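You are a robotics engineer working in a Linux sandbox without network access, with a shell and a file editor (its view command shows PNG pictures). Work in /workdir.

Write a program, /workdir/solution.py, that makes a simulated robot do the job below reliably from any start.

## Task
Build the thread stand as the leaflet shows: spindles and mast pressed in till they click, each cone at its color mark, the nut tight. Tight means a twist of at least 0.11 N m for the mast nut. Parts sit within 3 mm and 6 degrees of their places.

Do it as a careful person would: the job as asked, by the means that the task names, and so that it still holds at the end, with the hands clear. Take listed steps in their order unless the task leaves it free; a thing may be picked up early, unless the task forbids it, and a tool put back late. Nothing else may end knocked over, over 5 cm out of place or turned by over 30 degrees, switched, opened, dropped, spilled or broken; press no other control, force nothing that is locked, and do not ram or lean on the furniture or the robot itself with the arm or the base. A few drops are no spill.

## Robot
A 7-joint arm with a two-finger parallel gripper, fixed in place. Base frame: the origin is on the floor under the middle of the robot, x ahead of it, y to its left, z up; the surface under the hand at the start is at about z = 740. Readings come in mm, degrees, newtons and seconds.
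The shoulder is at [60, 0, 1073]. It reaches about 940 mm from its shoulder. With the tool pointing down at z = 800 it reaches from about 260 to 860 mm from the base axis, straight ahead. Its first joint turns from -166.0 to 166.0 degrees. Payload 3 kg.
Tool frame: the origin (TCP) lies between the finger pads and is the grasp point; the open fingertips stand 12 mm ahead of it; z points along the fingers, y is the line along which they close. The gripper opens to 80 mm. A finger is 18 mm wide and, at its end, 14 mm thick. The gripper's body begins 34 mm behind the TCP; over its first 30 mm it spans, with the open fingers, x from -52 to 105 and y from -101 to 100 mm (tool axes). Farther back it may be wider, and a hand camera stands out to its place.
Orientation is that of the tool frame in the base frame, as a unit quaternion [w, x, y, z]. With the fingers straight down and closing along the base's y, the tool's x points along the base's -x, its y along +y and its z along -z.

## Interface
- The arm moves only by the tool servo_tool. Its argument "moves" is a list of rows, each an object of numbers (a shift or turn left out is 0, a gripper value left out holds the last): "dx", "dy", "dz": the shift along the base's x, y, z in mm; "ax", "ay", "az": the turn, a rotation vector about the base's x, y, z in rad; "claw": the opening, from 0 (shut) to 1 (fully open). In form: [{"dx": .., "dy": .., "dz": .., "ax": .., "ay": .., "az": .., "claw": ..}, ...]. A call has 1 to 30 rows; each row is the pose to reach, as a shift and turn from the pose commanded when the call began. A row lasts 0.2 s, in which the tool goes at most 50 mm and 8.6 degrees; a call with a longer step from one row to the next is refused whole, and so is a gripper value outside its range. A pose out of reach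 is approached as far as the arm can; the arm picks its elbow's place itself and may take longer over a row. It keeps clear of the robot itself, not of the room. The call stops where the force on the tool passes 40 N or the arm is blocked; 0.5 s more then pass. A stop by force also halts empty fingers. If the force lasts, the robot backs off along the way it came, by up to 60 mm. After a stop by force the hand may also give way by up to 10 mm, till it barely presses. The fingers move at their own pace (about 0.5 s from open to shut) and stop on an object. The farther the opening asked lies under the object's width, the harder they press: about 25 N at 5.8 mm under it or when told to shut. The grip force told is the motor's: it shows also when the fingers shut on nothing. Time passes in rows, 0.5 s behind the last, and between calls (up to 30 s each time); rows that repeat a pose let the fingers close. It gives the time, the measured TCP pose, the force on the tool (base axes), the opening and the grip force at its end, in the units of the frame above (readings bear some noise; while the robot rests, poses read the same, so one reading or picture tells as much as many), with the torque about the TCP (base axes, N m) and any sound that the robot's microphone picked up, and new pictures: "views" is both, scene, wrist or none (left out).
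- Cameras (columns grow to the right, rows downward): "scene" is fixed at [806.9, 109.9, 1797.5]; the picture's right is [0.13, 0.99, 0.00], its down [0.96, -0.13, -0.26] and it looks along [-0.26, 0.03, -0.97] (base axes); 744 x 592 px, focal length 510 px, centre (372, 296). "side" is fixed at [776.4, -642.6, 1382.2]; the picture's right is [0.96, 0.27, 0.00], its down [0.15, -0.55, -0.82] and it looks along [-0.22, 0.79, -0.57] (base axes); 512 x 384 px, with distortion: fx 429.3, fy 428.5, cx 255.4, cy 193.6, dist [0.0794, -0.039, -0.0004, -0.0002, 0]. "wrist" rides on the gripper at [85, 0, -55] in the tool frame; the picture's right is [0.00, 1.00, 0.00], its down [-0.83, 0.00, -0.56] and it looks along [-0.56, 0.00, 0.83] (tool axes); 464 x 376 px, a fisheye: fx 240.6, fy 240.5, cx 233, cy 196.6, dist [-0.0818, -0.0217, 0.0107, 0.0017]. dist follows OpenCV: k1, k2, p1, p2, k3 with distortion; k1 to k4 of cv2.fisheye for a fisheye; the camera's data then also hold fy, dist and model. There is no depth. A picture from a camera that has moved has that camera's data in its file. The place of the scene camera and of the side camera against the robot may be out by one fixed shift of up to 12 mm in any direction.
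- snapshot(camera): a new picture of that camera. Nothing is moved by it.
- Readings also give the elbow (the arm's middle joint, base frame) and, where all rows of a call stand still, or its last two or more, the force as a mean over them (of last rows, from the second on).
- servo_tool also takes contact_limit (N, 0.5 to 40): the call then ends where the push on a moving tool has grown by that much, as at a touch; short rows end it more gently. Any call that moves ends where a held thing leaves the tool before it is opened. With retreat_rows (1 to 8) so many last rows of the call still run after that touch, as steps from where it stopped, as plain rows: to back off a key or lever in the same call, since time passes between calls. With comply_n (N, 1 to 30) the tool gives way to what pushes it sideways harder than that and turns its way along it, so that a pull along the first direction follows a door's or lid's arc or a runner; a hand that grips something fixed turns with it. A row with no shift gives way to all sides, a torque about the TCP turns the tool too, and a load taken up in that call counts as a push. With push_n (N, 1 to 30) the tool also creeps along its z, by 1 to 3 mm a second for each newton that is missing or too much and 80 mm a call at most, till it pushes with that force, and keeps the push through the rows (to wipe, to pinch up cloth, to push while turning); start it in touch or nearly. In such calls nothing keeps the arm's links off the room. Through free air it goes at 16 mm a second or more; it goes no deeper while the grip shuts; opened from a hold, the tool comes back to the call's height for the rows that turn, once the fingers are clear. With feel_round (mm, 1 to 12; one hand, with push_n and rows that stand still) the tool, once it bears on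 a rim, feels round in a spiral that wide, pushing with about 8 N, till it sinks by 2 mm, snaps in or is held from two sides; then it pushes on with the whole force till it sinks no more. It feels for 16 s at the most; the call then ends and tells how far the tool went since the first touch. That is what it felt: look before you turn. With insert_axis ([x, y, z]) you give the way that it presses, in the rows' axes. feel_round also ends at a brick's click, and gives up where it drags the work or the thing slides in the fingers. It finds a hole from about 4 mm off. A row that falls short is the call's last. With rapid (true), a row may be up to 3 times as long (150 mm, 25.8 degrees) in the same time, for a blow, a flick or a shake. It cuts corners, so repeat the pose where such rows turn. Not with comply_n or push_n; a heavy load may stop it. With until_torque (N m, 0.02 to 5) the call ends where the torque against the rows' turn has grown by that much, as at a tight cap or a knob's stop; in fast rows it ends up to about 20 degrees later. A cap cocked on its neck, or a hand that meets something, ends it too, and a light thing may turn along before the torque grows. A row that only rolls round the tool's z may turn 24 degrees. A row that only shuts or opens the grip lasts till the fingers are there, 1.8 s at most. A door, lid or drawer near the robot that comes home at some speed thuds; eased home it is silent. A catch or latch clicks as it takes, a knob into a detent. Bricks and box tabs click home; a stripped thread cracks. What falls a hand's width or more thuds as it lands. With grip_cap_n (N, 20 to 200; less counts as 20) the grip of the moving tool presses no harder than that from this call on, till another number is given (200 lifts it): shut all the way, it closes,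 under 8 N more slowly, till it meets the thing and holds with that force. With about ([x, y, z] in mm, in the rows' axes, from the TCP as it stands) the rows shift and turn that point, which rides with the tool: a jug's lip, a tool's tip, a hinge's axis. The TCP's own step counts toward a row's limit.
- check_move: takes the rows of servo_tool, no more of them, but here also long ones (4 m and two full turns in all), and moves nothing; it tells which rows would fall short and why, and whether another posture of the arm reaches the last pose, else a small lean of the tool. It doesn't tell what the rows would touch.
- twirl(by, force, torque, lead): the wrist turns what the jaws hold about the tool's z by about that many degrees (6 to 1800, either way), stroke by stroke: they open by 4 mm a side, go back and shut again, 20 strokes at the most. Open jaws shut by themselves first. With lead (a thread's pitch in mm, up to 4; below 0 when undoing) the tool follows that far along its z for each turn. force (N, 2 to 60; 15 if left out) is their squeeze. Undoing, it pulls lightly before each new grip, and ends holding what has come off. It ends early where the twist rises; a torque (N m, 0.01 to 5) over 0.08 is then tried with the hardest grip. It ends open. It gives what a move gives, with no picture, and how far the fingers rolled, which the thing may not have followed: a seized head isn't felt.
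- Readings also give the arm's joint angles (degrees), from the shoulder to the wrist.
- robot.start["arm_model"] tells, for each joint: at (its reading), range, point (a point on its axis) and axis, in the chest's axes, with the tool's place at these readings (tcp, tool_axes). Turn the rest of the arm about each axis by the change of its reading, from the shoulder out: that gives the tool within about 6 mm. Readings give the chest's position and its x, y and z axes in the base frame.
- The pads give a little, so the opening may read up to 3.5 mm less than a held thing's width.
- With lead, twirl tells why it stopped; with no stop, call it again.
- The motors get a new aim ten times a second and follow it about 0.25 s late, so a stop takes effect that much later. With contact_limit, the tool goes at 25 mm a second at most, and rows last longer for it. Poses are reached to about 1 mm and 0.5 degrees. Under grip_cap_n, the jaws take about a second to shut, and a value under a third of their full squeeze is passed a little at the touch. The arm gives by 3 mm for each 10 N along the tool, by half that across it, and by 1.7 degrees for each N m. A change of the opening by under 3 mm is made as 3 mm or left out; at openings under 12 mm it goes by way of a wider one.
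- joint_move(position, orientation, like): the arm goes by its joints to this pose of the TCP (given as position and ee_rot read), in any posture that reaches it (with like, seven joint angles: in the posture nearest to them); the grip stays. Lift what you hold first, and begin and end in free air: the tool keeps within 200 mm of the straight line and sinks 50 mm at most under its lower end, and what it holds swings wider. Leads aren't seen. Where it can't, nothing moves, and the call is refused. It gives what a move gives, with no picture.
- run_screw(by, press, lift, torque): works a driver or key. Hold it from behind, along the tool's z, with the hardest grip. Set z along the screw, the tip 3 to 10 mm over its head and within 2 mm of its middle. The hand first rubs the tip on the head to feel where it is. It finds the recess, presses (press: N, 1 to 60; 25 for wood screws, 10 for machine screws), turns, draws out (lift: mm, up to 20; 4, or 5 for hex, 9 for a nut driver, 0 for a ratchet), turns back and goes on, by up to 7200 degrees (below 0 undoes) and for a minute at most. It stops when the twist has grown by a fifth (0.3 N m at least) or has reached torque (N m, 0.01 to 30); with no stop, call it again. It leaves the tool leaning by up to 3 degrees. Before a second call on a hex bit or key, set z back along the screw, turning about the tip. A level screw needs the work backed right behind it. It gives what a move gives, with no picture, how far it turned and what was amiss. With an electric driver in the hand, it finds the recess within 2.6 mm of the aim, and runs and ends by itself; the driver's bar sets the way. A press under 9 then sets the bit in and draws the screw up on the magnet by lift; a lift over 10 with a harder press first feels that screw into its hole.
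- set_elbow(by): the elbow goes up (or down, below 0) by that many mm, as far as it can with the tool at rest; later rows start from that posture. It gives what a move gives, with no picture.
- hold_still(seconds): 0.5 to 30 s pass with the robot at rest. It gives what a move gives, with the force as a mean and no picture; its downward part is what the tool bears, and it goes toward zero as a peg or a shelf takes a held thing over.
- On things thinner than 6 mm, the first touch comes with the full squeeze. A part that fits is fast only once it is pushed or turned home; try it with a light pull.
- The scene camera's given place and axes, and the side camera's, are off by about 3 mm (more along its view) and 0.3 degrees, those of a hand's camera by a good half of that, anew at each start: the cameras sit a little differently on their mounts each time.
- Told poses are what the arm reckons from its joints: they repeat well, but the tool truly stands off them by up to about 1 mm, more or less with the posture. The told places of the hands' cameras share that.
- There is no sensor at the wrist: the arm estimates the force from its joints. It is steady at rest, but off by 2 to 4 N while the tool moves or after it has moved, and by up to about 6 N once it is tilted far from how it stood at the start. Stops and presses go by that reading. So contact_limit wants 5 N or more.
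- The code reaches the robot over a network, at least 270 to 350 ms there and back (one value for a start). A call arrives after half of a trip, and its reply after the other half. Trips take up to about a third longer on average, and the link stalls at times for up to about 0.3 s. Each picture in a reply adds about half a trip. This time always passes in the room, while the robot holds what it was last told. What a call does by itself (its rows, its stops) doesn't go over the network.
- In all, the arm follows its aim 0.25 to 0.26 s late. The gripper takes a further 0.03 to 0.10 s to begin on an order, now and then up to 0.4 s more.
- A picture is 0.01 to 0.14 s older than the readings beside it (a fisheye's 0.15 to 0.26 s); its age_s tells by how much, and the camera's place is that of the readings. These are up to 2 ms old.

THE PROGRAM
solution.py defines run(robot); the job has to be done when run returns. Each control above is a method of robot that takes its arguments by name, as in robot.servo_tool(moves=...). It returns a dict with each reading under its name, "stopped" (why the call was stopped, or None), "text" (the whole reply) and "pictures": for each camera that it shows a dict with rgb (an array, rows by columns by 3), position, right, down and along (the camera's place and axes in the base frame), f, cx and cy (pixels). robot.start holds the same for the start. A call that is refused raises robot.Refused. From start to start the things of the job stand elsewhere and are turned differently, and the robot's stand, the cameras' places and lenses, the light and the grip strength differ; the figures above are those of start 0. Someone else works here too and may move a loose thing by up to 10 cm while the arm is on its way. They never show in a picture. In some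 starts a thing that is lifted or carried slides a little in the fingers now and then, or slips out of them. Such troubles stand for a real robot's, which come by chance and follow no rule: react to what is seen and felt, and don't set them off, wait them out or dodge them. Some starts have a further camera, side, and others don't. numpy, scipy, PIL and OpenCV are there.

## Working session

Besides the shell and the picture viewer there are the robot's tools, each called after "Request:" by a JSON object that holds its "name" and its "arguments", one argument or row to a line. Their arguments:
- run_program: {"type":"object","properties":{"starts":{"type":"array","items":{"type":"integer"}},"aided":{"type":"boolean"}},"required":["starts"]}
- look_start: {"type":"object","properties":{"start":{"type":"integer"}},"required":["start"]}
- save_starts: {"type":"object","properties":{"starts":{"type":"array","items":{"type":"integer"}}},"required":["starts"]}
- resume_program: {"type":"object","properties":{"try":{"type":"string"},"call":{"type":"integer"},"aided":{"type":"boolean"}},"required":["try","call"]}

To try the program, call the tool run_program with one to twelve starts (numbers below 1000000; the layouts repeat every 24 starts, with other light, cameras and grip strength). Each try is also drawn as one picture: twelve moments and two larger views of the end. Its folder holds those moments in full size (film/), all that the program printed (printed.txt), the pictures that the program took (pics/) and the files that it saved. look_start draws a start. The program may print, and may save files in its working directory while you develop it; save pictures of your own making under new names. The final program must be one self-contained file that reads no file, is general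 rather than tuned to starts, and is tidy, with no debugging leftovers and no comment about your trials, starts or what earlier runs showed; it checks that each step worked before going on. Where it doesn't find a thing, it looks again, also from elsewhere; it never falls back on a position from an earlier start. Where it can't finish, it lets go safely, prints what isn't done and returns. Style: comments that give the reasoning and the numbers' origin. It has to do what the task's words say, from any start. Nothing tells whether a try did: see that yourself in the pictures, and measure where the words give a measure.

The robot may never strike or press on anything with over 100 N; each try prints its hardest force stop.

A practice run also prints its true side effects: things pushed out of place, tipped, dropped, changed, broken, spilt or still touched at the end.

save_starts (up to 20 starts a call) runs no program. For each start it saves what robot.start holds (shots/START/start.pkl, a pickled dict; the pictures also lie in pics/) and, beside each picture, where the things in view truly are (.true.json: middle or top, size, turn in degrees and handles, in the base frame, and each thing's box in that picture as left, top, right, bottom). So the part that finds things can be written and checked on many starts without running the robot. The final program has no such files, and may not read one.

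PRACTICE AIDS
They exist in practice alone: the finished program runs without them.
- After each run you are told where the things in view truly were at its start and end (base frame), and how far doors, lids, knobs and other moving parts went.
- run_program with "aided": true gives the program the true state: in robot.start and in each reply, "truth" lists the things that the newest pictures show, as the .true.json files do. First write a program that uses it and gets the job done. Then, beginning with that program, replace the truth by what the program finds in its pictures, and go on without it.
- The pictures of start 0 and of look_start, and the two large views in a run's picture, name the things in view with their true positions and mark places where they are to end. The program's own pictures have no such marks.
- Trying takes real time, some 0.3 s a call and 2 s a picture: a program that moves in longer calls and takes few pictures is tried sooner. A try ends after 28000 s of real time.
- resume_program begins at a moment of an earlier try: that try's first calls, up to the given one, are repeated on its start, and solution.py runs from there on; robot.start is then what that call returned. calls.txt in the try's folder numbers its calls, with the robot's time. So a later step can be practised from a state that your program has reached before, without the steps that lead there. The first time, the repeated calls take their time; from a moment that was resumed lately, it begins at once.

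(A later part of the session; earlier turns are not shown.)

```bash
cd /workdir && cat src/e_arm.py
```

```text
# ---------------------------------------------------------------------------- the arm

class Joints:
    """The arm's model: which poses it reaches with the elbow up, and where its links then are."""

    MARGINS = np.array([6, 6, 6, 2, 8, 6, 8])       # kept from the joints' limits

    def __init__(self, start):
        model = start["arm_model"]
        chest = Pose(start["chest position"], np.array(start["chest axes"], float).T)
        self.at = np.radians(model["at"])
        self.low, self.high = np.radians(np.array(model["range"], float).T
                                         + [self.MARGINS, -self.MARGINS])
        self.points = chest.out(np.array(model["point"], float))
        self.axes = unit(np.array(model["axis"], float) @ chest.axes.T)
        tool_axes = Rotation.from_matrix(np.array(model["tool_axes"], float).T).as_matrix()
        self.tool = chest @ Pose(model["tcp"], tool_axes)
        self.shoulder = self.points[1]

    def forward(self, q):
        """For rows of joint angles: the joints' points and axes, the TCP and the tool's axes."""
        axes, shift = np.tile(np.eye(3), (len(q), 1, 1)), np.zeros((len(q), 3))
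        joint_points, joint_axes = [], []
        for point, axis, angle in zip(self.points, self.axes, (q - self.at).T):
            joint_points.append(axes @ point + shift)
            joint_axes.append(axes @ axis)
            axes = axes @ Rotation.from_rotvec(angle[:, None] * axis).as_matrix()
            shift = joint_points[-1] - axes @ point
        return (np.stack(joint_points, 1), np.stack(joint_axes, 1),
                axes @ self.tool.origin + shift, axes @ self.tool.axes)

    def solve(self, poses):
        """For poses in the base frame: whether each is reached, and with which joint angles."""
        goal, goal_axes = np.array([p.origin for p in poses]), np.array([p.axes for p in poses])
        first = np.array([bearing(p.origin - 200 * p.axes[:, 2] - self.shoulder) for p in poses])
        heading = np.array([heading_and_lean(p.axes)[0] for p in poses])
        q = np.tile([0.0, 10, 0, 110, 0, 60, 0], (len(poses), 1))
        q[:, 0], q[:, 6] = first, wrap(first - heading, -45)
        q = np.radians(q)
        free = np.array([1, 1, 0, 1, 1, 1, 1])      # the third joint at 0 keeps the elbow up
        for _ in range(30):
            points, axes, tcp, tool_axes = self.forward(q)
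            miss = np.c_[(goal - tcp) / 300, Rotation.from_matrix(
                goal_axes @ tool_axes.transpose(0, 2, 1)).as_rotvec()]
            rates = np.concatenate([np.cross(axes, tcp[:, None] - points) / 300, axes], 2)
            rates = rates * free[:, None]
            step = rates @ np.linalg.solve(rates.transpose(0, 2, 1) @ rates + 0.002 * np.eye(6),
                                           miss[..., None])
            q = np.clip(q + np.clip(step[..., 0], -0.35, 0.35), self.low, self.high)
        # An elbow bent by less than 35 degrees is nearly stretched and holds the tool badly.
        return (abs(miss).max(axis=1) < 0.004) & (q[:, 3] > np.radians(35)), q


class Slipped(Failed):
    """The held thing has left the fingers."""


class Arm:
    """The robot's calls in the kit's frame, with the commanded pose kept track of."""

    FAST, CAREFUL, SLOW = 45.0, 20.0, 4.0       # mm a row

    def __init__(self, robot):
        self.robot = robot
        self.joints = Joints(robot.start)
        self.kit, self.mount, self.white = IDENTITY, np.zeros(6), np.ones(3)
        self.note(robot.start)
        self.aim = self.pose

    def set_frame(self, kit):
        change = kit.inverse() @ self.kit
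        self.kit, self.pose, self.aim = kit, change @ self.pose, change @ self.aim

    @property
    def shoulder(self):
        return self.kit.into(self.joints.shoulder)

    def note(self, reply):
        self.reply = reply
        told = Rotation.from_quat(np.roll(reply["ee_rot"], -1)).as_matrix()
        self.pose = self.kit.inverse() @ Pose(reply["position"], told)
        self.opening, self.squeeze = reply["opening"], reply["finger_force"]
        self.angles = np.array(reply["joint angles"], float)
        return reply

    def reaches(self, poses):
        """Whether each pose is reached, and where the wrist and the elbow then are."""
        reached, angles = self.joints.solve([self.kit @ p for p in poses])
        points = self.kit.into(self.joints.forward(angles)[0])
        return reached, points[:, 4], points[:, 3]

    @property
    def wound_up(self):
        """Whether the wrist has come near or through its straight position (joint 6 at 0).

        There joints 5 and 7 swing far round, and rows may not get them back.
        """
        return abs(self.angles[4]) > 70 or self.angles[5] < 15

    def joint_path(self, goal):
        """The tool's poses as the joints go evenly to their plain posture at the goal."""
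        angles = np.linspace(np.radians(self.angles), self.joints.solve([self.kit @ goal])[1][0], 20)
        return [self.kit.inverse() @ Pose(*pose) for pose in zip(*self.joints.forward(angles)[2:])]

    def go_by_joints(self, goal):
        told = self.kit @ goal
        self.note(self.robot.joint_move(
            position=told.origin.tolist(),
            orientation=np.roll(Rotation.from_matrix(told.axes).as_quat(), 1).tolist(),
            like=np.degrees(self.joints.solve([told])[1][0]).tolist()))
        self.aim = self.pose

    def look(self, camera="wrist"):
        picture = self.robot.snapshot(camera=camera)["pictures"][camera]
        if camera != "wrist":
            return View(picture, self.kit)
        view = View(picture, self.kit, self.mount, self.white)
        fingers, body, _ = hand_blocks(self.opening, self.pose)
        view.hand, view.tool = fingers + body[:3], self.pose
        return view

    def rows(self, path):
        rows, last = [], np.zeros(3)
        for pose in path:
            # Past half a turn the vector has to grow on, or check_move goes the other way round.
            short = turn_between(self.aim.axes, pose.axes)
            last = min(short, short - 360 * unit(short), key=lambda way: length(way - last))
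            row = np.array([pose.origin - self.aim.origin, np.radians(last)]) @ self.kit.axes.T
            rows.append(dict(zip(("dx", "dy", "dz", "ax", "ay", "az"), row.ravel().tolist())))
        return rows

    def could_follow(self, path):
        """Asks the robot, which knows its own body and present posture."""
        some = [path[i] for i in np.unique(np.linspace(0, len(path) - 1, 16).round().astype(int))]
        try:
            return "fall short" not in self.robot.check_move(moves=self.rows(some))["text"]
        except self.robot.Refused:
            return False

    def follow(self, path, opening=None, **options):
        """Runs the poses as rows. Gives why it stopped, or None."""
        for first in range(0, len(path), 30):
            part = path[first:first + 30]
            rows = self.rows(part)
            if opening is not None:
                rows[0]["claw"] = float(np.clip(opening / 80, 0, 1))
            reply = self.note(self.robot.servo_tool(moves=rows, **options))
            stopped = reply["stopped"] or ("out of reach" if "out of reach" in reply["text"] else None)
            self.aim = self.pose if stopped else part[-1]
            if stopped:
                return stopped
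        return None

    def move(self, path, opening=None):
        """A move through free air, which has to arrive."""
        stopped = self.follow(path + path[-1:], opening)
        if stopped and "left the tool" in stopped:
            raise Slipped("it slipped out of the fingers")
        if stopped:
            raise Failed("the arm was stopped: " + stopped)
        # Poses are reached to about 1 mm and 0.5 degrees. More than that is left over from
        # a push, which has moved the commanded pose.
        if self.misses(path[-1]) > 1.3:
            self.aim = self.pose
            self.follow(line(self.aim, path[-1], self.CAREFUL) + path[-1:])
            if self.misses(path[-1]) > 4:
                self.aim = self.pose
                raise Failed("the arm fell short of its pose")

    def misses(self, goal):
        return max(length(self.pose.origin - goal.origin),
                   1.5 * length(turn_between(self.pose.axes, goal.axes)))

    def above(self, goal):
        return self.pose.origin[2] - goal.origin[2]

    def go(self, goal, speed=CAREFUL, opening=None):
        self.move(line(self.aim, goal, speed), opening)

    def feel(self, goal, limit, speed=SLOW):
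        """Goes straight toward the goal till the push grows by limit (N). True at a touch."""
        start = self.aim
        way = unit(goal.origin - start.origin)
        # A stop comes 0.25 s late, so the last 6 mm, where a touch is likeliest, go slowly.
        near = between(goal, start, min(1.0, 6 / (length(goal.origin - start.origin) + 1e-9)))
        stopped = self.follow(line(start, near, speed) + line(near, goal, min(speed, 2.0)),
                              contact_limit=limit)
        if stopped and "left the tool" in stopped:
            raise Slipped("it slipped out of the fingers")
        if stopped:     # the command stays on the row's line
            self.aim = start.shifted(way * (way @ (self.pose.origin - start.origin)))
        return bool(stopped)

    def lower(self, goal, limit, enough, speed=SLOW):
        """Feels its way down till it is within enough of the goal. False if something bears it up.

        A mere brush stops the arm, too, so it goes on for as long as it gains.
        """
        gained = np.inf
        while self.above(goal) > enough and gained > 1.5:
            before = self.above(goal)
            self.feel(goal, limit, speed)
            gained = before - self.above(goal)
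        return self.above(goal) <= enough

    def feel_round(self, push):
        """Seeks the hole in a spiral, as far round as the robot can find it, and pushes down."""
        self.follow([self.aim] * 3, push_n=push, feel_round=4, insert_axis=[0, 0, -1])
        self.aim = self.pose

    def grip(self, opening):
        return self.follow([self.aim] * 2, opening)

    @property
    def clicked(self):
        """Whether a catch was heard to take during the last call."""
        return any(sound in row for row in self.reply["text"].splitlines()
                   if row.startswith("heard") for sound in ("snap", "click"))


def paced(pose_at, speed, pieces=12):
    """Rows along a path (a pose for each share from 0 to 1), with a gentle start and end."""
    shares = np.linspace(0, 1, pieces + 1)
    poses = [pose_at(s) for s in shares]
    turn_rate = min(8.0, 1.0 + speed / 5)       # degrees a row; 8.6 are allowed
    effort = np.cumsum([0] + [max(length(b.origin - a.origin) / speed, 1e-6,
                                  length(turn_between(a.axes, b.axes)) / turn_rate)
                              for a, b in zip(poses, poses[1:])])
    steps = np.ones(int(np.ceil(effort[-1])))
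    if len(steps) > 1 and speed > Arm.CAREFUL / 2:
        steps = np.r_[0.5, steps[1:], 0.5]
    efforts = steps.cumsum() / steps.sum() * effort[-1]
    return [pose_at(share) for share in np.interp(efforts, effort, shares)]


def between(start, goal, share):
    return Pose(start.origin + share * (goal.origin - start.origin),
                turn(share * turn_between(start.axes, goal.axes)) @ start.axes)


def line(start, goal, speed):
    return paced(lambda share: between(start, goal, share), speed, 1)


def chain(poses, speed):
    """Rows through poses that lie close together."""
    def pose_at(share):
        i = min(int(share * pieces), pieces - 1)
        return between(poses[i], poses[i + 1], share * pieces - i)

    pieces = len(poses) - 1
    return paced(pose_at, speed, pieces)


def posture(pose, shoulder):
    """How the hand is turned and leans, seen along the arm."""
    side = bearing(pose.origin - shoulder)
    heading, lean = heading_and_lean(pose.axes)
    # The last joint lets the hand face from 119 degrees right to 209 left of the arm.
    return np.r_[wrap(heading - side, 45), turn(-side * UP) @ lean]


def pose_in(posture, place, shoulder):
    side = turn(UP * bearing(place - shoulder))
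    return Pose(place, side @ turn(posture[1:]) @ hand_down(posture[0]))


def arc(start, goal, shoulder, speed):
    """Rows that swing round the shoulder, turning the hand the way that its last joint can."""
    def polar(pose, near):
        offset = pose.origin - shoulder
        return np.r_[wrap(bearing(offset), near), length(offset[:2]), offset[2],
                     posture(pose, shoulder)]

    def pose_at(share):
        now = a + share * (b - a)
        return pose_in(now[3:], shoulder + now[1] * compass(now[0]) + now[2] * UP, shoulder)

    a = polar(start, 0)
    b = polar(goal, a[0])
    return paced(pose_at, speed)
```

```bash
cd /workdir && cat src/f_space.py
```

```text
# ---------------------------------------------------------------------------- room to move

CAMERA = np.array([85.0, 0.0, -55.0])       # the hand camera's place in the tool's frame


@lru_cache(maxsize=None)
def hand_skin(opening):
    """Points on the fingers and on the rest of the hand, closer together than a rod is thick."""
    fingers, body, camera = hand_blocks(opening)
    rest = np.vstack([block.skin(7.5) for block in body + camera])
    return np.vstack([block.skin(5) for block in fingers]), rest[rest[:, 2] > -119]


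class NoView(Failed):
    """The hand camera can't be brought to see a place."""


class Relief:
    """For each place on the table, the height of the tallest thing within a margin of it."""

    STEP, CORNER, SIZE = 4.0, np.array([-800, -700]), np.array([400, 300])

    def __init__(self, things, margin):
        heights = floor_under(self.CORNER + self.STEP * np.moveaxis(np.indices(self.SIZE), 0, 2))
        points = np.vstack([thing.skin(self.STEP) for thing in things])
        np.maximum.at(heights, self.cells(points), points[:, 2])
        self.heights = cv2.dilate(heights.astype(np.float32), disc(margin / self.STEP))

    def cells(self, points):
        index = np.rint((points[:, :2] - self.CORNER) / self.STEP).astype(int)
        return tuple(np.clip(index, 0, self.SIZE - 1).T)

    def rise_for(self, points):
        """How far the points have to rise to be over everything."""
        return float((self.heights[self.cells(points)] - points[:, 2]).max())


class Space:
    """What stands where, and the moves that keep the hand and its load clear of it."""

    REACHED_HEIGHT = 980.0      # up to here the hand can rise from every pose that is chosen

    def __init__(self, arm):
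        self.arm = arm
        self.floors, self.leaflet, on_board = fixtures()
        self.fixed = [self.leaflet, *on_board]
        self.base = Base(Base.PLACE)
        self.stand = []         # the parts as they are to sit on the base
        self.loose, self.built = [], []     # parts that lie about, and those in their seats
        self.load = None        # what the hand holds, in the tool's frame

    def covers(self, but=None):
        """What may hide a part or be in its way."""
        return self.fixed + [part for part in self.loose + self.built if part is not but]

    def move_stand(self, motion):
        for thing in [self.base, self.floors[2], *self.stand]:
            thing.pose = motion @ thing.pose

    def room(self, pose, opening, taken=None, floors=True):
        """The hand's clearance from what stands about; below 0 where it can't go.

        Only the fingers may come close to the floors (table, board, base) and to the thing
        that is to be taken.
        """
        fingers, rest = (pose.out(points) for points in hand_skin(round(opening)))
        wrist = pose.origin - np.outer(np.arange(125, 260, 25), pose.axes[:, 2])
        others = self.covers(taken)
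        near = self.floors + [taken] * (taken is not None)
        if floors and (clearance(fingers, near, 1) < 0.6 or clearance(rest, near, 3) < 2.5):
            return -1.0
        room = clearance(fingers, others, 30) - 1.5
        if room > 0:
            room = clearance(rest, others, room + 3) - 3
        return min(room, clearance(wrist, others + self.floors, 90) - 52)

    def ranked(self, options, opening, taken=None, rise=0):
        """Yields the options (cost, pose, ...) that the arm can take, best first.

        The pose has to be in reach from above, too. Less than 20 mm of room adds to the cost.
        """
        options, waiting = sorted(options, key=lambda option: option[0]), []
        for first in range(0, len(options), 40):
            some = options[first:first + 40]
            poses = [option[1].at_height(max(z, option[1].origin[2] + up))
                     for option in some
                     for z, up in ((0, 0), (870, rise), (self.REACHED_HEIGHT, rise))]
            reached, wrists, elbows = self.arm.reaches(poses)
            for i, option in enumerate(some):
                while waiting and waiting[0][0] <= option[0]:
                    yield heapq.heappop(waiting)[2]
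                if not reached[3 * i:3 * i + 3].all():
                    continue
                forearm = np.linspace(wrists[3 * i], elbows[3 * i], 8)
                room = min(self.room(option[1], opening, taken),
                           clearance(forearm, self.floors + self.covers(), 100) - 70)
                if room > 0:
                    crowding = 6 * max(0.0, 1 - room / 20) ** 2
                    heapq.heappush(waiting, (option[0] + crowding, first + i, option))
        while waiting:
            yield heapq.heappop(waiting)[2]

    def best(self, options, opening, taken=None, rise=0):
        """The best option that the robot confirms it can get to from here, or None."""
        for may_unwind in (True, False):
            option = None
            for option in islice(self.ranked(options, opening, taken, rise), 10):
                path = self.route(option[1].shifted(rise * UP), opening)
                if path and self.arm.could_follow(path + [option[1]]):
                    return option
            if not (option and may_unwind and self.arm.wound_up and self.unwind()):
                break
        return None

    def resting_pose(self, away=400, twist=0):
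        """A pose high over the table in the arm's present direction, the fingers down."""
        shoulder = self.arm.shoulder
        side = bearing(self.arm.aim.origin - shoulder)
        return Pose(shoulder + away * compass(side), hand_down(side + twist)).at_height(1120)

    def unwind(self):
        """Rises as far as it can and frees the wrist by a move of the joints. True if it could."""
        arm = self.arm
        rises = (line(arm.aim, arm.aim.at_height(z), Arm.CAREFUL)
                 for z in np.arange(1100, arm.aim.origin[2], -50))
        arm.follow(next(filter(arm.could_follow, rises), []))

        def room_to(goal):
            return min(self.room(pose, arm.opening) for pose in arm.joint_path(goal)[1:])

        goals = [self.resting_pose(*way) for way in product((400, 500, 330), (0, 60, 120, -60))]
        for goal in filter(lambda goal: room_to(goal) > 0, sorted(goals, key=room_to, reverse=True)):
            with suppress(arm.robot.Refused):
                arm.go_by_joints(goal)
                return True
        return False

    def turning_cost(self, pose):
        """A small cost for turning the hand far, or near to the end of its last joint."""
        twist, now = (posture(p, self.arm.shoulder)[0] for p in (pose, self.arm.aim))
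        return abs(twist - now) / 200 + (abs(twist - 45) / 130) ** 4

    def ascent(self, pose, z):
        """Corners of the way from a pose up to a height; the stretched arm is drawn in on top."""
        top = pose.at_height(max(z, pose.origin[2]))
        if top.origin[2] <= max(self.REACHED_HEIGHT, pose.origin[2]):
            return [pose, top]
        inward = unit((self.arm.shoulder - top.origin) * [1, 1, 0])
        tops = [top.shifted(inward * step) for step in (0, 30, 60, 100, 150)]
        drawn_in = self.arm.reaches(tops)[0].argmax()
        bend = pose.at_height(max(self.REACHED_HEIGHT, pose.origin[2]))
        return [pose, bend, tops[drawn_in]] if drawn_in else [pose, top]

    def route(self, goal, opening):
        """Rows that lead to the goal, or None."""
        return (self.load and self.low_route(goal, opening)) or self.high_route(goal, opening)

    def low_route(self, goal, opening):
        """Rows that carry the load low over open ground, where a slip does the least harm."""
        start, shoulder = self.arm.aim, self.arm.shoulder
        relief, load = Relief(self.covers(), 14), self.load.skin(8)
        wrist = Block((-45, 45, -45, 45, -260, -120)).skin(15)
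        points = np.vstack([*hand_skin(round(opening)), wrist, load])
        a, b = start.origin, goal.origin
        first, last = posture(start, shoulder), posture(goal, shoulder)
        ways = [np.array([a, b])] + [
            np.array([a, [a[0] + share * (b[0] - a[0]), lane, 0], [b[0], lane, 0], b])
            for lane, share in product((-127, -170, -205, -240), (0, 0.35, 0.7))]
        routes = []
        for corners in ways:
            marks = np.r_[0, np.linalg.norm(np.diff(corners[:, :2], axis=0), axis=1).cumsum()]
            shares = np.linspace(0, 1, int(max(marks[-1] / 9, length(last - first) / 4)) + 2)
            x, y = (np.interp(shares * marks[-1], marks, corners[:, k]) for k in (0, 1))
            poses = [pose_in(first + share * (last - first), np.array([*place, 0]), shoulder)
                     for share, *place in zip(shares, x, y)]
            # 18 mm leave room for the load to slide in the fingers.
            z = np.array([relief.rise_for(pose.out(points)) + 18 for pose in poses])
            z[0], z[-1] = max(z[0], a[2]), max(z[-1], b[2])
            # It skips short dips, and climbs by two in one at most so that it cuts no corners.
            z = grey_closing(z, 11, mode="nearest")
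            z = (z - 2 * max(marks[-1], 40) * abs(shares[:, None] - shares)).max(axis=1)
            poses = [start, *map(Pose.at_height, poses, z), goal]
            routes.append((fall_risk(poses, load), poses))
        for _, poses in sorted(routes, key=lambda route: route[0])[:5]:
            rows = [*line(start, poses[1], 28), *chain(poses[1:-1], 28), *line(poses[-2], goal, 20)]
            if self.arm.reaches(rows)[0].all():
                return rows
        return None

    def high_route(self, goal, opening):
        """Rows that go up, swing across at the least safe height and come down at the goal."""
        start, shoulder = self.arm.aim, self.arm.shoulder
        load = self.load.skin(8) if self.load is not None else None
        speed = Arm.FAST if load is None else 0.8 * Arm.FAST
        z = min(max(start.origin[2], goal.origin[2]), self.REACHED_HEIGHT)
        if length((goal.origin - start.origin)[:2]) > 130:
            # Loose things may have been moved since they were seen; the tallest is a cone.
            points = np.vstack([*hand_skin(round(opening)), *[load] * (load is not None)])
            hanging = max(-(points @ pose.axes[2]).min() for pose in (start, goal))
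            z = max(z, BOARD + CONES["red"].height + 20 + hanging)
        for z in np.arange(z, 1200, 20):
            up, down = self.ascent(start, z), self.ascent(goal, z)[::-1]
            across = up[1:] + arc(up[-1], down[0], shoulder, 22) + down[:-1]
            if all(self.room(pose, opening, floors=False) > 12
                   and (load is None or clearance(pose.out(load), self.covers(), 16) > 15)
                   for pose in across):
                legs = [*[line(a, b, speed) for a, b in zip(up, up[1:])],
                        arc(up[-1], down[0], shoulder, speed),
                        *[line(a, b, 0.7 * speed) for a, b in zip(down, down[1:])]]
                return [pose for leg in legs for pose in leg]
        return None

    def travel(self, goal, opening=None):
        path = self.route(goal, self.arm.opening if opening is None else opening)
        if path is None:
            raise Failed("no clear way for the hand")
        self.arm.move(path, opening)

    def view_of(self, target, distance, heading, slant=10.0):
        """Takes a picture of the target from as near to this way as the arm can.

        The slant is that of the line of sight, from straight down toward the heading.
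        """
        options = []
        for turned, tilt, more, farther in product(
                (0, 20, -20, 45, -45, 90, -90, 135, -135, 180), (0, 20, -20, 40), (0, 15, 30),
                (0, 50, 110)):
            # The camera sees from just behind the tool's z to 55 degrees ahead of it.
            if -4 <= slant + more - tilt <= 46:
                axes, angle = hand_down(heading + turned, tilt), np.radians(slant + more)
                eye = target + (distance + farther) * (
                    np.cos(angle) * UP - np.sin(angle) * compass(heading + turned))
                options.append((abs(turned) / 30 + abs(tilt) / 12 + more / 15 + farther / 40,
                                Pose(eye - axes @ CAMERA, axes)))
        option = self.best(options, self.arm.opening)
        if option is None:
            raise NoView("there is no place to look from")
        self.travel(option[1])
        return self.arm.look()


def fall_risk(poses, load):
    """A measure of how badly a load could fall on its way through the poses.

    The height of the fall counts, most over the stand. So do the table's edge and the narrow
    gap between the base and the leaflet, where the hand could hardly get at it.
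    """
    lowest = np.array([points[points[:, 2].argmin()] for points in (p.out(load) for p in poses)])
    fall = (lowest[:, 2] - floor_under(lowest)) * np.where(inside(BASE_AREA, lowest, 15), 3, 1)
    harm = (40 + fall + 120 * inside((-220, 220, -100, 200), lowest)
            + 120 * ~inside(TABLE_AREA, lowest, -80))
    return harm[1:] @ np.linalg.norm(np.diff([pose.origin for pose in poses], axis=0), axis=1)
```

```bash
cd /workdir && cat src/g_eyes.py
```

```text
# ---------------------------------------------------------------------------- finding things

class Lost(Failed):
    """A part is not where it was thought to be."""

    def __init__(self, why, part):
        super().__init__(why)
        self.part = part


def around(part, reach):
    """The area of the table within reach of a part."""
    low, high = (np.repeat(Eyes.WHOLE_TABLE[i::2], 2) for i in (0, 1))
    return np.clip(np.repeat(part.middle[:2], 2) + reach * np.array([-1, 1, -1, 1]), low, high)


class Eyes:
    """Finds the kit and its parts, and keeps the picture of the table up to date."""

    # Points that the hand camera looks at to cover the board and the table round it.
    SURVEY = ((330, -40), (330, -220), (110, -260), (-110, -260), (-330, -230), (-330, -10))
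    GROUND = (-540, 540, -365, 130)
    # A part that fell may also be behind the base, or have rolled far.
    GAP = ((-110, -20), (110, -20))
    RIM = ((-480, -200), (-400, 170), (400, 170), (480, -200))
    WHOLE_TABLE = (-555, 555, -365, 330)

    def __init__(self, space):
        self.space, self.arm = space, space.arm
        self.earlier = []       # pictures from before anything was moved
        self.mirages = []       # what looked like a part, but wasn't one to the fingers
        self.doubted = []       # parts that seemed to be where the hand can't get at them

    def find_kit(self, scene):
        """Sets the kit's frame: roughly from the scene camera, then from the base's holes."""
        arm = self.arm
        for aside in (50, -100, None):
            kit, quality = kit_in_scene(View(scene))
            if quality > 0.4:
                arm.set_frame(kit)
                if self.calibrate_on_base():
                    return
            if aside is not None:
                # The arm may have hidden the board: swing it away, high up, and look again.
                side = bearing(arm.aim.origin - arm.shoulder) + aside
                arm.go(arm.aim.at_height(1120), Arm.FAST)
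                goal = Pose(arm.shoulder + 420 * compass(side), hand_down(side)).at_height(1120)
                arm.move(arc(arm.aim, goal, arm.shoulder, Arm.FAST))
                scene = arm.look("scene").picture
        raise Failed("the stand's base is not to be seen")

    def calibrate_on_base(self):
        """Looks at the base's five holes from several sides. False if they aren't there."""
        arm, sightings = self.arm, []
        middle = BASE_HOLES.mean(axis=0)
        for distance, heading, slant in ((270, 90, 15), (190, 160, 20), (170, 90, 35),
                                         (170, 90, 5), (190, 20, 20), (200, -60, 15)):
            view = self.space.view_of(middle, distance, heading, slant)
            found = dark_holes(view, (-190, 190, -190, -30), BASE, 8.5)
            pairs = match_holes(found, BASE_HOLES, 5.0)
            if len(pairs) >= (4 if sightings else 5):
                sightings.append((view.picture, [i for i, _ in pairs],
                                  view.project(np.array([point for _, point in pairs]))))
                kit, arm.mount, error = calibrate(sightings, arm.kit)
                arm.set_frame(kit)
            elif not sightings and distance < 200:
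                return False
        return len(sightings) >= 3 and error < 1.0

    def read_marks(self):
        """The colours of the marks on the base's front, in the order of the spindle holes."""
        top = np.array([[x, y, BASE] for x in range(-130, 131, 20) for y in (-145, -105)], float)
        patch = np.array([[x, 0, z] for x in (-6, -3, 0, 3, 6) for z in (-12.5, -11, -9.5)])
        for heading, slant in ((90, 45), (70, 55), (110, 35)):
            view = self.space.view_of(np.array([0, BASE_AREA[2], 760.0]), 200, heading, slant)
            # The base's top is white, which gives the camera's colour cast.
            view.white = self.arm.white = np.median(view.colours(view.project(top)), axis=0)
            share = {(colour, i): view.has_colour(colour, patch + [x, BASE_AREA[2], BASE]).mean()
                     for colour in CONES for i, x in enumerate(SPINDLE_HOLES[:, 0])}
            order = max(permutations(CONES), key=lambda o: sum(share[c, i] for i, c in enumerate(o)))
            if sum(share[colour, i] > 0.4 for i, colour in enumerate(order)) >= 3:
                return order
        raise Failed("the colour marks can't be read")

    def find_rods(self):
        """Looks along the rack for the spindles and masts. Gives the views."""
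        views = [self.space.view_of(np.array([x, -10, 820.0]), 170, heading, 30)
                 for x, heading in ((-345, 90), (-225, 70))]
        for mouth in RACK_HOLES:
            rod, score = max((rod_in_hole(views, kind, mouth, self.space.fixed)
                              for kind in (SPINDLE, LOWER_MAST, UPPER_MAST)), key=lambda t: t[1])
            if score > ROD_SEEN:
                self.space.loose.append(rod)
        return views

    def take_stock(self):
        """Finds the loose parts. The pictures are kept, to tell later what is new in a place."""
        views = self.find_rods()
        behind_base = self.space.view_of(np.array([0, 0, 769.0]), 170, 90, 15)
        self.space.loose += self.new_parts([behind_base], (-200, 200, -100, 40), BAR)
        views += self.survey(self.SURVEY, 90)
        for kind, count in {**dict.fromkeys(CONES.values(), 1), PAD: 4, NUT: 1, HOLDER: 4}.items():
            self.space.loose += self.new_parts(views, self.GROUND, kind, count)
        self.earlier += [behind_base, *views]

    def survey(self, places, heading):
        views = []
        for x, y in places:
            with suppress(NoView):      # a far corner may be out of reach
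                views.append(self.space.view_of(np.array([x, y, 760.0]), 260, heading, 12))
        return views

    def new_parts(self, views, area, kind, count=1, mistaken=()):
        """Up to so many parts of a kind that the views show and that aren't known yet."""
        known = self.space.floors[2:] + self.space.covers()
        if kind is BAR:
            return find_bar(views, area, known)
        known += [*self.mirages, *mistaken]
        if not kind.rod:
            return find_round_parts(views, kind, area, known, count)
        # A rod that slips over a hole drops back into it.
        sockets = [part.point(part.kind.height) for part in self.space.built if part.kind is LOWER_MAST]
        tried = [rod_in_hole(views, kind, mouth, known) for mouth in (*RACK_HOLES, *BASE_HOLES, *sockets)
                 if clearance(mouth[None] + 10 * UP, known, 3) > 2]
        rod, score = max(tried, key=lambda pair: pair[1])
        return [rod] if score > ROD_SEEN else find_fallen_rod(views, kind, area, known, self.earlier)

    def review(self, views, area):
        """Finds the loose parts again that a falling one has knocked aside."""
        space = self.space
        for part in [p for p in space.loose if inside(area, p.middle) and not p.kind.rod]:
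            near, covers = nearest_views(views, part.middle), space.covers(part)
            if near and slide(near, part, 4, covers)[1] < ROD_SEEN:
                found = ([] if part.kind is BAR else
                         find_round_parts(views, part.kind, around(part, 90), covers, 1))
                # Unless it is plainly seen somewhere else, it may only be hidden.
                if found and likeness(nearest_views(views, found[0].middle), found[0], covers)[0] > SURE:
                    self.renew(part, found[0])

    def sweeps(self, lost):
        """Yields pictures and their area: round a lost part's last place, then of the whole table."""
        if lost is not None:
            views = []
            for heading, slant in ((90, 5), (45, 28), (135, 28)):
                with suppress(NoView):
                    views.append(self.space.view_of(np.r_[lost.middle[:2], 765], 220, heading, slant))
            yield views, around(lost, 190)
        yield self.survey(self.SURVEY + self.GAP, 90), self.WHOLE_TABLE
        yield self.survey(self.SURVEY + self.GAP + self.RIM, 30), self.WHOLE_TABLE

    def search(self, kind, lost=None):
        """Looks for one more part of a kind and adds it to the loose ones. False if there is none."""
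        for views, area in self.sweeps(lost):
            self.follow_board(views)
            mistaken = []
            while views and len(mistaken) < 4:
                found = self.new_parts(views, area, kind, 1, mistaken)
                if not found:
                    break
                if self.is_real(found[0]):
                    self.review(views, area)
                    return True
                mistaken += found
        return False

    def follow_board(self, views):
        """Moves the kit's frame along with the board if that has been dragged."""
        space = self.space
        motion = dragged(views, Board(Board.PLACE), space.covers())
        if motion is not None:
            self.arm.set_frame(self.arm.kit @ motion)
            off_board = [part for part in space.loose if not inside(BOARD_AREA, part.middle)]
            hands = [block for view in views for block in view.hand]
            for thing in [space.leaflet, *off_board, *views, *hands]:
                thing.pose = motion.inverse() @ thing.pose
            space.move_stand(Base(Base.PLACE).pose @ space.base.pose.inverse())

    def follow_base(self, view, part):
        """Moves the seats along with the base, which feeling for a hole can drag.

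        The part is the one in work, which hides some of it.
        """
        motion = dragged([view], self.space.base, [*self.space.covers(), part])
        if motion is not None:
            self.space.move_stand(motion)

    def is_real(self, part):
        """Takes a close look at what seems to be a part, and keeps it if it is one."""
        self.space.loose.append(part)
        try:
            part, views = self.look_at(part, 90)
            if is_double(part, views, self.space.covers(part)):
                self.forget(part)
        except (Lost, NoView):
            self.space.loose = [other for other in self.space.loose if other is not part]
            return False
        if part.kind.rod and part.tilt > 35:
            self.renew(part, right_way_round(views, part, self.space.covers(part)))
        return True

    def forget(self, part, why="it isn't where it was last seen"):
        self.space.loose.remove(part)
        raise Lost(why, part)

    def doubt(self, part):
        """Has a part that the hand can't get at looked for anew; the second time, elsewhere."""
        if any(length(part.middle - other.middle) < 15 for other in self.doubted):
            self.mirages.append(part)
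        self.doubted.append(part)
        self.forget(part, "the hand can't get at it")

    def renew(self, part, seen):
        self.space.loose[self.space.loose.index(part)] = seen
        return seen

    def look_at(self, part, heading):
        """Looks down on a part from close by. Gives the part as it is now, and the views."""
        kind, lying = part.kind, part.tilt > 35
        if kind.rod and lying:      # from both sides, which gives its height and shows its ends
            ways = [(120, bearing(part.axis) + side, 22) for side in (90, -90)]
        else:       # what is tall shows only its top from straight above
            slant = 5 if lying or kind.height < 60 else 20 if kind.rod else 30
            ways = [(170 if kind is BAR else 130, heading, slant)]
        target = part.middle if lying else part.point(kind.grip)
        views = [self.space.view_of(target, *way) for way in ways]
        seen, score = follow_up(views, part, self.space.covers(part))
        if kind.rod and lying:      # its outline is faint, but it has to stand out from the floor
            there = score > 0.8 * ROD_SEEN and colour_share(views, seen) > 0.55
        else:
            there = score > (ROD_SEEN if kind.rod else SEEN)
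        if not there:
            self.forget(part)
        return self.renew(part, seen), views

    def look_again(self, part, views):
        """Checks from where the hand is that the part is still there, and fits it to all views."""
        view, covers = self.arm.look(), self.space.covers(part)
        # The first picture has told its direction better than its distance.
        sight = unit(part.middle - views[0].pose.origin)
        seen = slide([*views, view], part, 9, covers, (sight,))[0]
        if slide([view], seen, 5, covers)[1] < ROD_SEEN * (0.7 if part.kind.rod else 1):
            self.forget(part)
        return self.renew(part, settle([*views, view], seen, covers)[0])

    def check_load(self):
        """Measures how the held part sits in the fingers. Gives the view, and the part in it."""
        view = self.arm.look()
        seen = hold_in(view, self.space.load.moved(view.tool), self.space.covers())
        self.space.load = seen.moved(view.tool.inverse())
        return view, seen

    def at_seat(self, seat, just_left):
        """The part as it is seen on its rod, whether down or stuck, or None.

        Where the hand has just left it, the first look is from there.
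        """
        covers, seen = self.space.covers(), None
        for way in [None] * just_left + [(170, 90, 45), (170, 45, 35)]:
            view = self.arm.look() if way is None else self.space.view_of(seat.part.middle, *way)
            self.follow_base(view, seat.part)
            if seat.kind is BAR and way is not None:        # it may have turned about the stud
                turned = max((Bar(seat.part.middle, heading) for heading in np.arange(-90, 90, 1.5)),
                             key=lambda bar: likeness([view], bar, covers)[0])
                turned, score = settle([view], turned, covers)
                if score > SEEN:
                    return turned
            down, score = slide([view], seat.part, 4, covers, ways=(UP,))
            stuck, stuck_score = slide([view], seat.part.shifted(seat.entry / 2 * UP),
                                       seat.entry / 2 + 2, covers, ways=(UP,))
            if stuck_score > max(SEEN, score + 0.1):
                seen = stuck
            elif score > ROD_SEEN and colour_share([view], down) > 0.3:
                return down
        return seen
```

```bash
cd /workdir && cat src/h_hands.py
```

```text
# ---------------------------------------------------------------------------- handling parts

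# How far the hand can lie over before it meets a table that its fingertips are near: with the
# camera underneath (a slant above 0), and the other way.
FLATTEST = (-58.0, 33.0)


def righting_lean(kind):
    """A lean from which a part still drops back on its foot: half of that at which it tips."""
    return 0.0 if kind.rod else 0.55 * np.degrees(np.arctan2(kind.radii[0], 0.45 * kind.height))


def slant_of(part, axes):
    """The angle between the fingers and the part's axis, signed as the tilt of hand_down."""
    return float(np.degrees(np.arctan2(-part.axis @ axes[:, 0], -part.axis @ axes[:, 2])))


def grip_height(part):
    """Where a part is gripped; a fallen one far enough from its top for the whole pad."""
    return part.kind.grip if part.tilt < 35 else min(part.kind.grip, part.kind.height - 6)


def grip_places(kind):
    """None, for the right grip height, and then makeshift ones from the middle outward."""
    return [None, *sorted(np.arange(10, kind.height - 9, 12), key=lambda h: abs(h - kind.height / 2))]


def hover_for(grasp, part, opening):
    """The pose on the way to the grasp with the fingertips 15 mm short of the part."""
    up = way_up(grasp)
    near = part.skin(8)
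    near = near[np.linalg.norm(np.cross(near - grasp.origin, up), axis=1) < 45]
    fingers = grasp.out(hand_skin(round(opening))[0])
    return grasp.shifted(up * ((near @ up).max() - (fingers @ up).min() + 15))


def squared(load, opening):
    """A part in the tool's frame once the pads have centred it and squared it to their faces."""
    if load.kind is BAR:
        across = load.pose.axes[:, 1]
        axes, pinch = turn(swing(across, EY * np.sign(across[1]))), load.middle
    else:
        axes = turn(swing(load.axis, load.axis * [1, 0, 1]))
        height = np.clip((4 * UP - load.point(0)) @ load.axis, 0, load.kind.height)
        pinch = load.point(height)
    load = load.moved(Pose(pinch * [1, 0, 1] - axes @ pinch, axes))
    if load.kind is PAD:
        load.pose = Pose(load.middle, np.column_stack([np.cross(EY, load.axis), EY, load.axis]))
        load.squash = (opening - 0.5) / PAD.width
    return load


def at_rest(part):
    """How a part comes to rest that is let go just over the floor."""
    floor = floor_under(part.middle)
    if part.kind is BAR:
        return Bar([*part.middle[:2], floor + BAR.height / 2], bearing(part.pose.axes[:, 0]))
    if not part.kind.rod and part.tilt <= righting_lean(part.kind) + 3:
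        return Part.standing(part.kind, [*part.point(0)[:2], floor])
    tilt, height = min(part.kind.rests, key=lambda rest: abs(rest[0] - 90))
    return Part(part.kind, [*part.middle[:2], floor + height], tilted(tilt, bearing(part.axis)))


def holding(load, target):
    """The hand's poses that put the held part at the target, turned every way round."""
    spins = (0, 180) if load.kind is BAR else range(0, 360, 15)
    return [target.pose @ Pose(np.zeros(3), turn(UP * spin)) @ load.pose.inverse()
            for spin in spins]


# Slants at which a part may go to its seat. The nut has to turn about the fingers' axis, and
# the hold on a pad or holder is too short to aim it from the side.
SLANTS = {NUT: (-8, 8), PAD: (-25, 25), HOLDER: (-25, 25)}
ANY_SLANT = (-100, 55)


class Blocked(Failed):
    """There is no room for the hand at a part."""

    def __init__(self, part):
        super().__init__("the hand can't get at it")
        self.part = part


class Hands:
    """Picks parts up, carries them and lets them go."""

    def __init__(self, space, eyes):
        self.space, self.eyes, self.arm = space, eyes, space.arm
        self.width = 0.0        # of the held part, where it is gripped

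    def placings(self, seat, load):
        """The hand's poses that bring a load to its seat, as (cost, pose, how far short of it).

        The hand's body meets the spindle's top before a pad or holder is down, so those
        slide the rest of the way.
        """
        low, high = SLANTS.get(seat.kind, ANY_SLANT)
        if not low < slant_of(load, np.eye(3)) < high:
            return []
        return [(short / 6 + self.space.turning_cost(pose), pose.shifted(short * UP), short)
                for pose in holding(load, seat.part)
                for short in (range(0, 46, 3) if seat.kind in (PAD, HOLDER) else (0,))]

    @lru_cache(maxsize=None)
    def placeable(self, seat, slant):
        """Whether a part that is held at this slant can go straight to the seat."""
        part = seat.part
        load = part.moved(Pose(part.point(part.kind.grip), hand_down(0, slant)).inverse())
        return any(self.space.ranked(self.placings(seat, load), part.kind.width + 10, seat.onto,
                                     seat.entry + 20))

    def hand_axes(self, part, seat, makeshift):
        """Yields ways to turn the hand with the fingers closing across a part, as (cost, axes)."""
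        if part.kind is BAR:    # rolled by about 16 degrees, the hand fits behind the bare base
            for roll, side, heading in product((0, 16, 17.5, 19), (1, -1), (0, 180)):
                yield roll ** 2 / 25, part.pose.axes @ turn(side * roll * EX) @ hand_down(heading)
            return
        frame = turn(swing(UP, part.axis)) if part.tilt > 3 else np.eye(3)
        if part.tilt > 170:
            frame = turn(180 * EX)
        first = bearing(part.axis) if 8 < part.tilt < 170 else 0
        if 35 < part.tilt < 145:    # the fingers come down on both sides, or rolled off a wall
            spins = [s + roll for s in (0, 180) for roll in (0, 8, -8, 20, -20, 35, -35)]
        else:
            spins = range(0, 360, 15)
        slants = range(-50, 51, 10) if part.tilt < 8 else range(-175, 181, 5)
        for slant, spin in product(slants, spins):
            axes = frame @ hand_down(first + spin, slant)
            tilt, roll = angle_between(axes[:, 2], -UP), abs(90 - angle_between(axes[:, 1], UP))
            if tilt > 60 or (part.tilt < 35 and abs(slant) > 60):
                continue
            left = abs(slant - np.clip(slant, *FLATTEST))       # its lean if it is stood down
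            if seat and not makeshift and self.placeable(seat, slant):
                cost = abs(slant) / 5 + tilt / 30
            elif left <= righting_lean(part.kind):
                cost = 22 + left / 4 + tilt / 15
            elif part.tilt > 145:       # it has to be laid on its side first
                cost = 40 + left / 4
            else:       # a rod can go by way of the rack if the hand can stand it up
                cost = 40 + tilt / 10 + 6 * (part.kind.rod and not ANY_SLANT[0] < slant < ANY_SLANT[1])
            if part.kind.rod and part.tilt > 35:    # a tilted finger has only its corner down
                cost += (tilt / 12) ** 2
            yield cost + roll / 4 * (part.tilt > 35), axes

    def grasps(self, part, seat, height=None):
        """Ways to take a part at a height, by default the right one, as (cost, pose)."""
        kind, options, makeshift = part.kind, [], height is not None
        height = height if makeshift else grip_height(part)
        fingers = hand_skin(round(kind.width_at(height) + 8))[0]
        fingers = fingers[fingers[:, 2] > 0]
        for cost, axes in self.hand_axes(part, seat, makeshift):
            pose = Pose(part.point(height), axes)
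            # The fingertips stay 2 mm over what the part rests on.
            points = pose.out(fingers)
            sunk = max(0.0, (floor_under(points) - points[:, 2]).max() + 2.0)
            if sunk < 13.5:     # else the pads would not get down to its axis
                pose = pose.shifted(sunk * way_up(pose))
                options.append((cost + sunk / 4 * (kind is PAD) + self.space.turning_cost(pose), pose))
        return options

    def choose_grasp(self, part, seat):
        """The best grasp and the part's width there, with the opening for it.

        That is 18 mm more than the part, less where it's tight. A long part whose top is out
        of reach is gripped anywhere, to be moved to a better place.
        """
        kind = part.kind
        for height in grip_places(kind):
            options = self.grasps(part, seat, height)
            width = kind.width_at(grip_height(part) if height is None else height)
            choices = [(option[0] - spare / 5, option[1], width, width + spare) for spare in (18, 9)
                       for option in [self.space.best(options, width + spare, part)] if option]
            if choices:
                return min(choices, key=lambda choice: choice[0])[1:]
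        raise Blocked(part)

    def take(self, part, seat):
        """Looks at a part twice, goes down to it by touch, grips it and lifts it.

        The hold is chosen to suit the seat, if there is one.
        """
        arm, space, eyes = self.arm, self.space, self.eyes
        grasp = self.choose_grasp(part, seat)[0]
        part, views = eyes.look_at(part, heading_and_lean(grasp.axes)[0])
        for tries_left in (2, 1, 0):
            grasp, self.width, opening = self.choose_grasp(part, seat)
            hover = hover_for(grasp, part, opening)
            if arm.misses(hover) < 8:
                break
            space.travel(hover, opening)
            if tries_left:      # it may have been moved meanwhile
                part = eyes.look_again(part, views)
        arm.go(hover, opening=opening)
        if arm.feel(grasp, 7, 6) and length(arm.pose.origin - grasp.origin) > 3:
            arm.go(hover)
            eyes.forget(part, "the hand met something on its way down")
        if part.kind.rod and grasp.origin[2] - floor_under(grasp.origin) < 19:
            # A lying rod is so thin that the fingertips have to be all but on the floor.
            self.skim_floor()
        if not self.clamp(part.kind):
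            closed_at = arm.opening
            arm.grip(opening)
            arm.go(hover)
            if likeness([arm.look()], part, space.covers(part))[0] > ROD_SEEN and closed_at < 3:
                eyes.mirages.append(part)
            eyes.forget(part, f"the fingers closed to {closed_at:.0f} mm")
        space.loose.remove(part)
        space.load = squared(part.moved(arm.pose.inverse()), arm.opening)
        # What was lying may swing down between the pads, so it is lifted by its length. A rod
        # has to leave its hole even if it slides through the pads, or it would drag the board.
        lying = part.tilt > 35 and part.kind.height > 60
        lift = part.kind.height if lying else 45 if part.kind.rod else 25
        arm.go(arm.aim.shifted(lift * way_up(grasp)), 10)
        if lying:
            eyes.check_load()

    def skim_floor(self):
        """Lowers the fingertips onto the floor just under them and lifts them off it again."""
        self.arm.feel(self.arm.aim.shifted(-5 * UP), 5, 1)
        self.arm.follow([self.arm.aim.shifted(0.8 * UP)] * 2)

    def clamp(self, kind):
        """Closes the fingers. True if they stop on something of the part's width."""
        # Foam is pinched by 14 mm, which holds it with about 8 N. It may spring off the pads
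        # at the first touch, which ends the call early.
        for _ in range(3):
            if not self.arm.grip(PAD.width - 14 if kind is PAD else 0):
                break
        return self.holds(kind)

    def holds(self, kind):
        least = max(self.width - (17 if kind is PAD else 9), 3)
        return self.arm.squeeze > 2.5 and least < self.arm.opening < self.width + 5

    def bring(self, seat):
        """Carries the held part to hang over its seat.

        Gives the hand's pose at the seat, and how far short of that it has to let go; None
        if the part can't be put there with this hold.
        """
        arm, space = self.arm, self.space
        for _ in range(3):
            option = space.best(self.placings(seat, space.load), self.width + 10, seat.onto,
                                seat.entry + 20)
            if option is None:
                return None
            goal = option[1].shifted(-option[2] * UP)
            spin = seat.part.pose.inverse() @ goal @ space.load.pose
            space.travel(goal.shifted((seat.entry + 20) * UP))
            if not self.holds(seat.kind):
                raise Slipped("the fingers are empty")
            self.eyes.follow_base(*self.eyes.check_load())
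            better = seat.part.pose @ spin @ space.load.pose.inverse()
            if (length(better.origin - goal.origin) < 4
                    and length(turn_between(goal.axes, better.axes)) < 4):
                break
        arm.go(better.shifted((seat.entry + 5) * UP), 10)
        return better, option[2]

    def let_go(self):
        """Takes any push off, opens by 6 mm a side and rises clear of the part."""
        arm = self.arm
        if arm.misses(arm.aim) > 1:
            arm.follow([arm.pose] * 2)
        self.space.load = None
        arm.follow([arm.aim] * 3, self.width + 11)
        arm.go(arm.aim.shifted(45 * way_up(arm.aim)))

    def into_hole(self, goal):
        """Lowers the held rod into the hole under it by touch. True if it clicks."""
        arm, space = self.arm, self.space
        if not arm.lower(goal.shifted(-2 * UP), 7, HOLE_DEPTH - 3) and not arm.clicked:
            # The touch tells a slide from a swing, which look alike to the camera.
            early = arm.above(goal) - HOLE_DEPTH
            if early > 4:
                space.load = space.load.shifted(-early * space.load.axis)
                raise Failed("it has slid in the fingers")
            arm.feel_round(12)
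            if not arm.clicked and arm.above(goal) > HOLE_DEPTH - 3:
                raise Failed("it did not find its hole")
        return arm.clicked

    def stand_in_rack(self):
        """Puts the held rod back in a free hole of the rack. False if this hold doesn't allow it."""
        space = self.space
        for mouth in RACK_HOLES[::-1]:
            seat = Seat(Part.standing(space.load.kind, mouth - HOLE_DEPTH * UP))
            brought = clearance(seat.part.skin(10), space.loose, 6) > 5 and self.bring(seat)
            if brought:
                self.into_hole(brought[0])
                self.let_go()
                space.loose.append(seat.part)
                return True
        return False

    def free_spots(self, reach, radius, avoid):
        """Level places for a part, as (cost, point on the floor).

        The part extends by the vector reach both ways from its middle, and by radius round that.
        """
        spots = np.array([[x, y, 0.0] for x in range(-490, 491, 20) for y in range(-300, -30, 20)])
        spots[:, 2] = floor_under(spots)
        body = spots[:, None] + np.outer(np.linspace(-1, 1, 5), reach) + 6 * UP
        rim = body[:, :, None] + (radius + 10) * np.array([compass(a) for a in range(0, 360, 45)])
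        things = self.space.floors[2:] + self.space.covers()
        room = np.min([thing.distance(body) for thing in things], axis=(0, 2)) - radius
        free = (np.ptp(floor_under(rim), axis=(1, 2)) == 0) & (room > 20)
        if avoid is not None:
            free &= avoid.distance(spots) > 150
        # A short way means less chance to slip. From the board, a part has farther to roll
        # before it falls off the table.
        cost = (np.linalg.norm((spots - self.arm.aim.origin)[:, :2], axis=1) / 120
                - np.minimum(room, 70) / 20 + 5 * ~inside(BOARD_AREA, spots, -30)
                + abs(np.linalg.norm((spots - self.arm.shoulder)[:, :2], axis=1) - 540) / 100)
        return [(cost[i], spots[i]) for i in np.argsort(cost) if free[i]][:60:2]

    def resting_options(self, avoid):
        """Poses of the hand that stand the held part down or lay it down, as (cost, pose).

        A part that can't be stood up with this hold is laid across the arm's reach, the way
        in which the hand can lie over farthest.
        """
        load, shoulder = self.space.load, self.arm.shoulder
        kind, skin, options = load.kind, load.skin(8), []
        slant = slant_of(load, np.eye(3))
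        spots = {(heading, lying): self.free_spots(lying * kind.height / 2 * compass(heading),
                                                   kind.width / 2, avoid)
                 for heading in range(0, 360, 15) for lying in (False, True)}
        for tilt in {*np.arange(-55, 56, 5.0), float(np.clip(slant, -58, 58))}:
            lean = abs(wrap(slant - tilt))
            if lean <= righting_lean(kind) and not kind.rod:
                cost, lying = lean / 5, False
            elif abs(lean - 92) < 38:
                cost, lying = 20 + abs(lean - 92) / 3 + abs(tilt) / 10, True
            else:
                continue
            for heading in range(0, 360, 15):
                axes = hand_down(heading, tilt)
                offset = [*(axes @ load.middle)[:2], (skin @ axes[2]).min()]
                for spot_cost, spot in spots[heading, lying]:
                    radial = abs(np.cos(np.radians(heading - bearing(spot - shoulder))))
                    options.append((cost + spot_cost + 8 * radial * lying, Pose(spot - offset, axes)))
        return options

    def parking_options(self):
        """Poses of the hand that lay the bar on the table beside the board."""
        options = []
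        for x, y in product((-500, -475, 475, 500), (-190, -150, -110, -70)):
            bar = Bar([x, y, TABLE + 4], 90)
            room = clearance(bar.skin(20), self.space.covers(), 70)
            away = length((bar.middle - self.arm.shoulder)[:2])
            options += [(-room / 10 + abs(away - 520) / 150 + self.space.turning_cost(pose), pose)
                        for pose in holding(self.space.load, bar) if room > 15]
        return options

    def set_down(self, avoid=None, well_held=True):
        """Puts the held part on a free spot, well away from a part that is to be avoided."""
        arm, space = self.arm, self.space
        if space.load.kind.rod and well_held and self.stand_in_rack():
            return
        options = self.parking_options() if space.load.kind is BAR else self.resting_options(avoid)
        # Where the fingertips stand out under the part, it drops the last few millimetres.
        option = space.best([(cost + drop / 2, pose.shifted(drop * UP))
                             for cost, pose in options for drop in (0, 2.5, 5, 8)],
                            self.width + 10)
        if option is None:
            raise Failed("there is no room to set it down")
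        space.travel(option[1].shifted(18 * UP))
        arm.feel(option[1].shifted(-1 * UP), 5, 3)
        part = space.load.moved(arm.pose)
        self.let_go()
        space.loose.append(at_rest(part))

    def could_take(self, part, without):
        """Whether the hand could get at a part if some loose ones weren't there."""
        space = copy(self.space)
        space.loose = [other for other in space.loose if other not in without]
        return any(any(space.ranked(self.grasps(part, None, height), part.kind.width + 9, part))
                   for height in grip_places(part.kind)[::2])

    def make_room(self, part):
        """Moves a neighbour that keeps the hand from a part; if there is none, pushes the part."""
        gaps = {other: clearance(other.skin(12), [part], 110) for other in self.space.loose
                if other is not part and not other.kind.rod}
        near = sorted((other for other in gaps if gaps[other] < 110), key=gaps.get)
        for count, other in enumerate(near, 1):
            if self.could_take(part, near[:count]) and self.could_take(other, []):
                self.take(other, None)
                self.set_down(avoid=part)
                return
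        self.shove(part)

    def shoves(self, part):
        """Ways to push a part to where it can be taken, as (cost, the hand's first pose, shift).

        A rod is pushed at its end, as it would only roll back from a push on its side.
        """
        space, skin, fingers, options = self.space, part.skin(6), hand_skin(0)[0], []
        walls = space.floors[2:] + space.covers(part)
        ends = (bearing(part.axis), bearing(-part.axis))
        for heading in ends if part.kind.rod else range(0, 360, 45):
            way, side = compass(heading), compass(heading + 90)
            for shift in np.outer((35, 70, 110, 160), way):
                moved = part.shifted(shift)
                if (not inside(TABLE_AREA, moved.middle, -60)
                        or clearance(np.linspace(part.middle, moved.middle, 20), walls, 1) < 0):
                    break
                if not self.could_take(moved, [part]):
                    continue
                rear = part.middle + way * ((skin - part.middle) @ way).min()
                for turned, tilt, aside in product((0, 90, 180, 270), (0, 8, -8, 16, -16, 30, -30),
                                                   (0, 5, -5, 9, -9)):
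                    axes = hand_down(heading + turned, tilt)
                    tips = fingers @ axes.T
                    tips = tips[tips[:, 2] < tips[:, 2].min() + min(part.kind.width, 20)]
                    tip = way * ((tips @ way).max() + 4) + side * ((tips @ side).mean() + aside)
                    start = Pose(rear - tip, axes).at_height(floor_under(rear) + 2 - tips[:, 2].min())
                    cost = length(shift) / 20 + abs(tilt) / 6 + abs(aside) / 4
                    options.append((cost + space.turning_cost(start), start, shift))
                break
        return options

    def shove(self, part):
        """Pushes a part along the floor with shut fingers. It has to be looked for afterward."""
        arm, space = self.arm, self.space
        without = copy(space)
        without.loose = [other for other in space.loose if other is not part]
        for _, start, shift in islice(space.ranked(self.shoves(part), 0, part), 150):
            way = line(start, start.shifted(shift), 10)
            if all(without.room(pose, 0) > 0 for pose in way) and arm.reaches(way)[0].all():
                space.travel(start.shifted(40 * UP), 0)
                if not arm.feel(start, 7, 6):
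                    self.skim_floor()
                    arm.feel(arm.aim.shifted(shift + 4 * unit(shift)), 10, 5)
                pushed = part.shifted((arm.aim.origin - start.origin) * [1, 1, 0])
                arm.go(arm.aim.shifted(40 * UP - 4 * unit(shift)), opening=40)
                self.eyes.forget(self.eyes.renew(part, pushed), "it was pushed out of a tight place")
        self.eyes.doubt(part)
```

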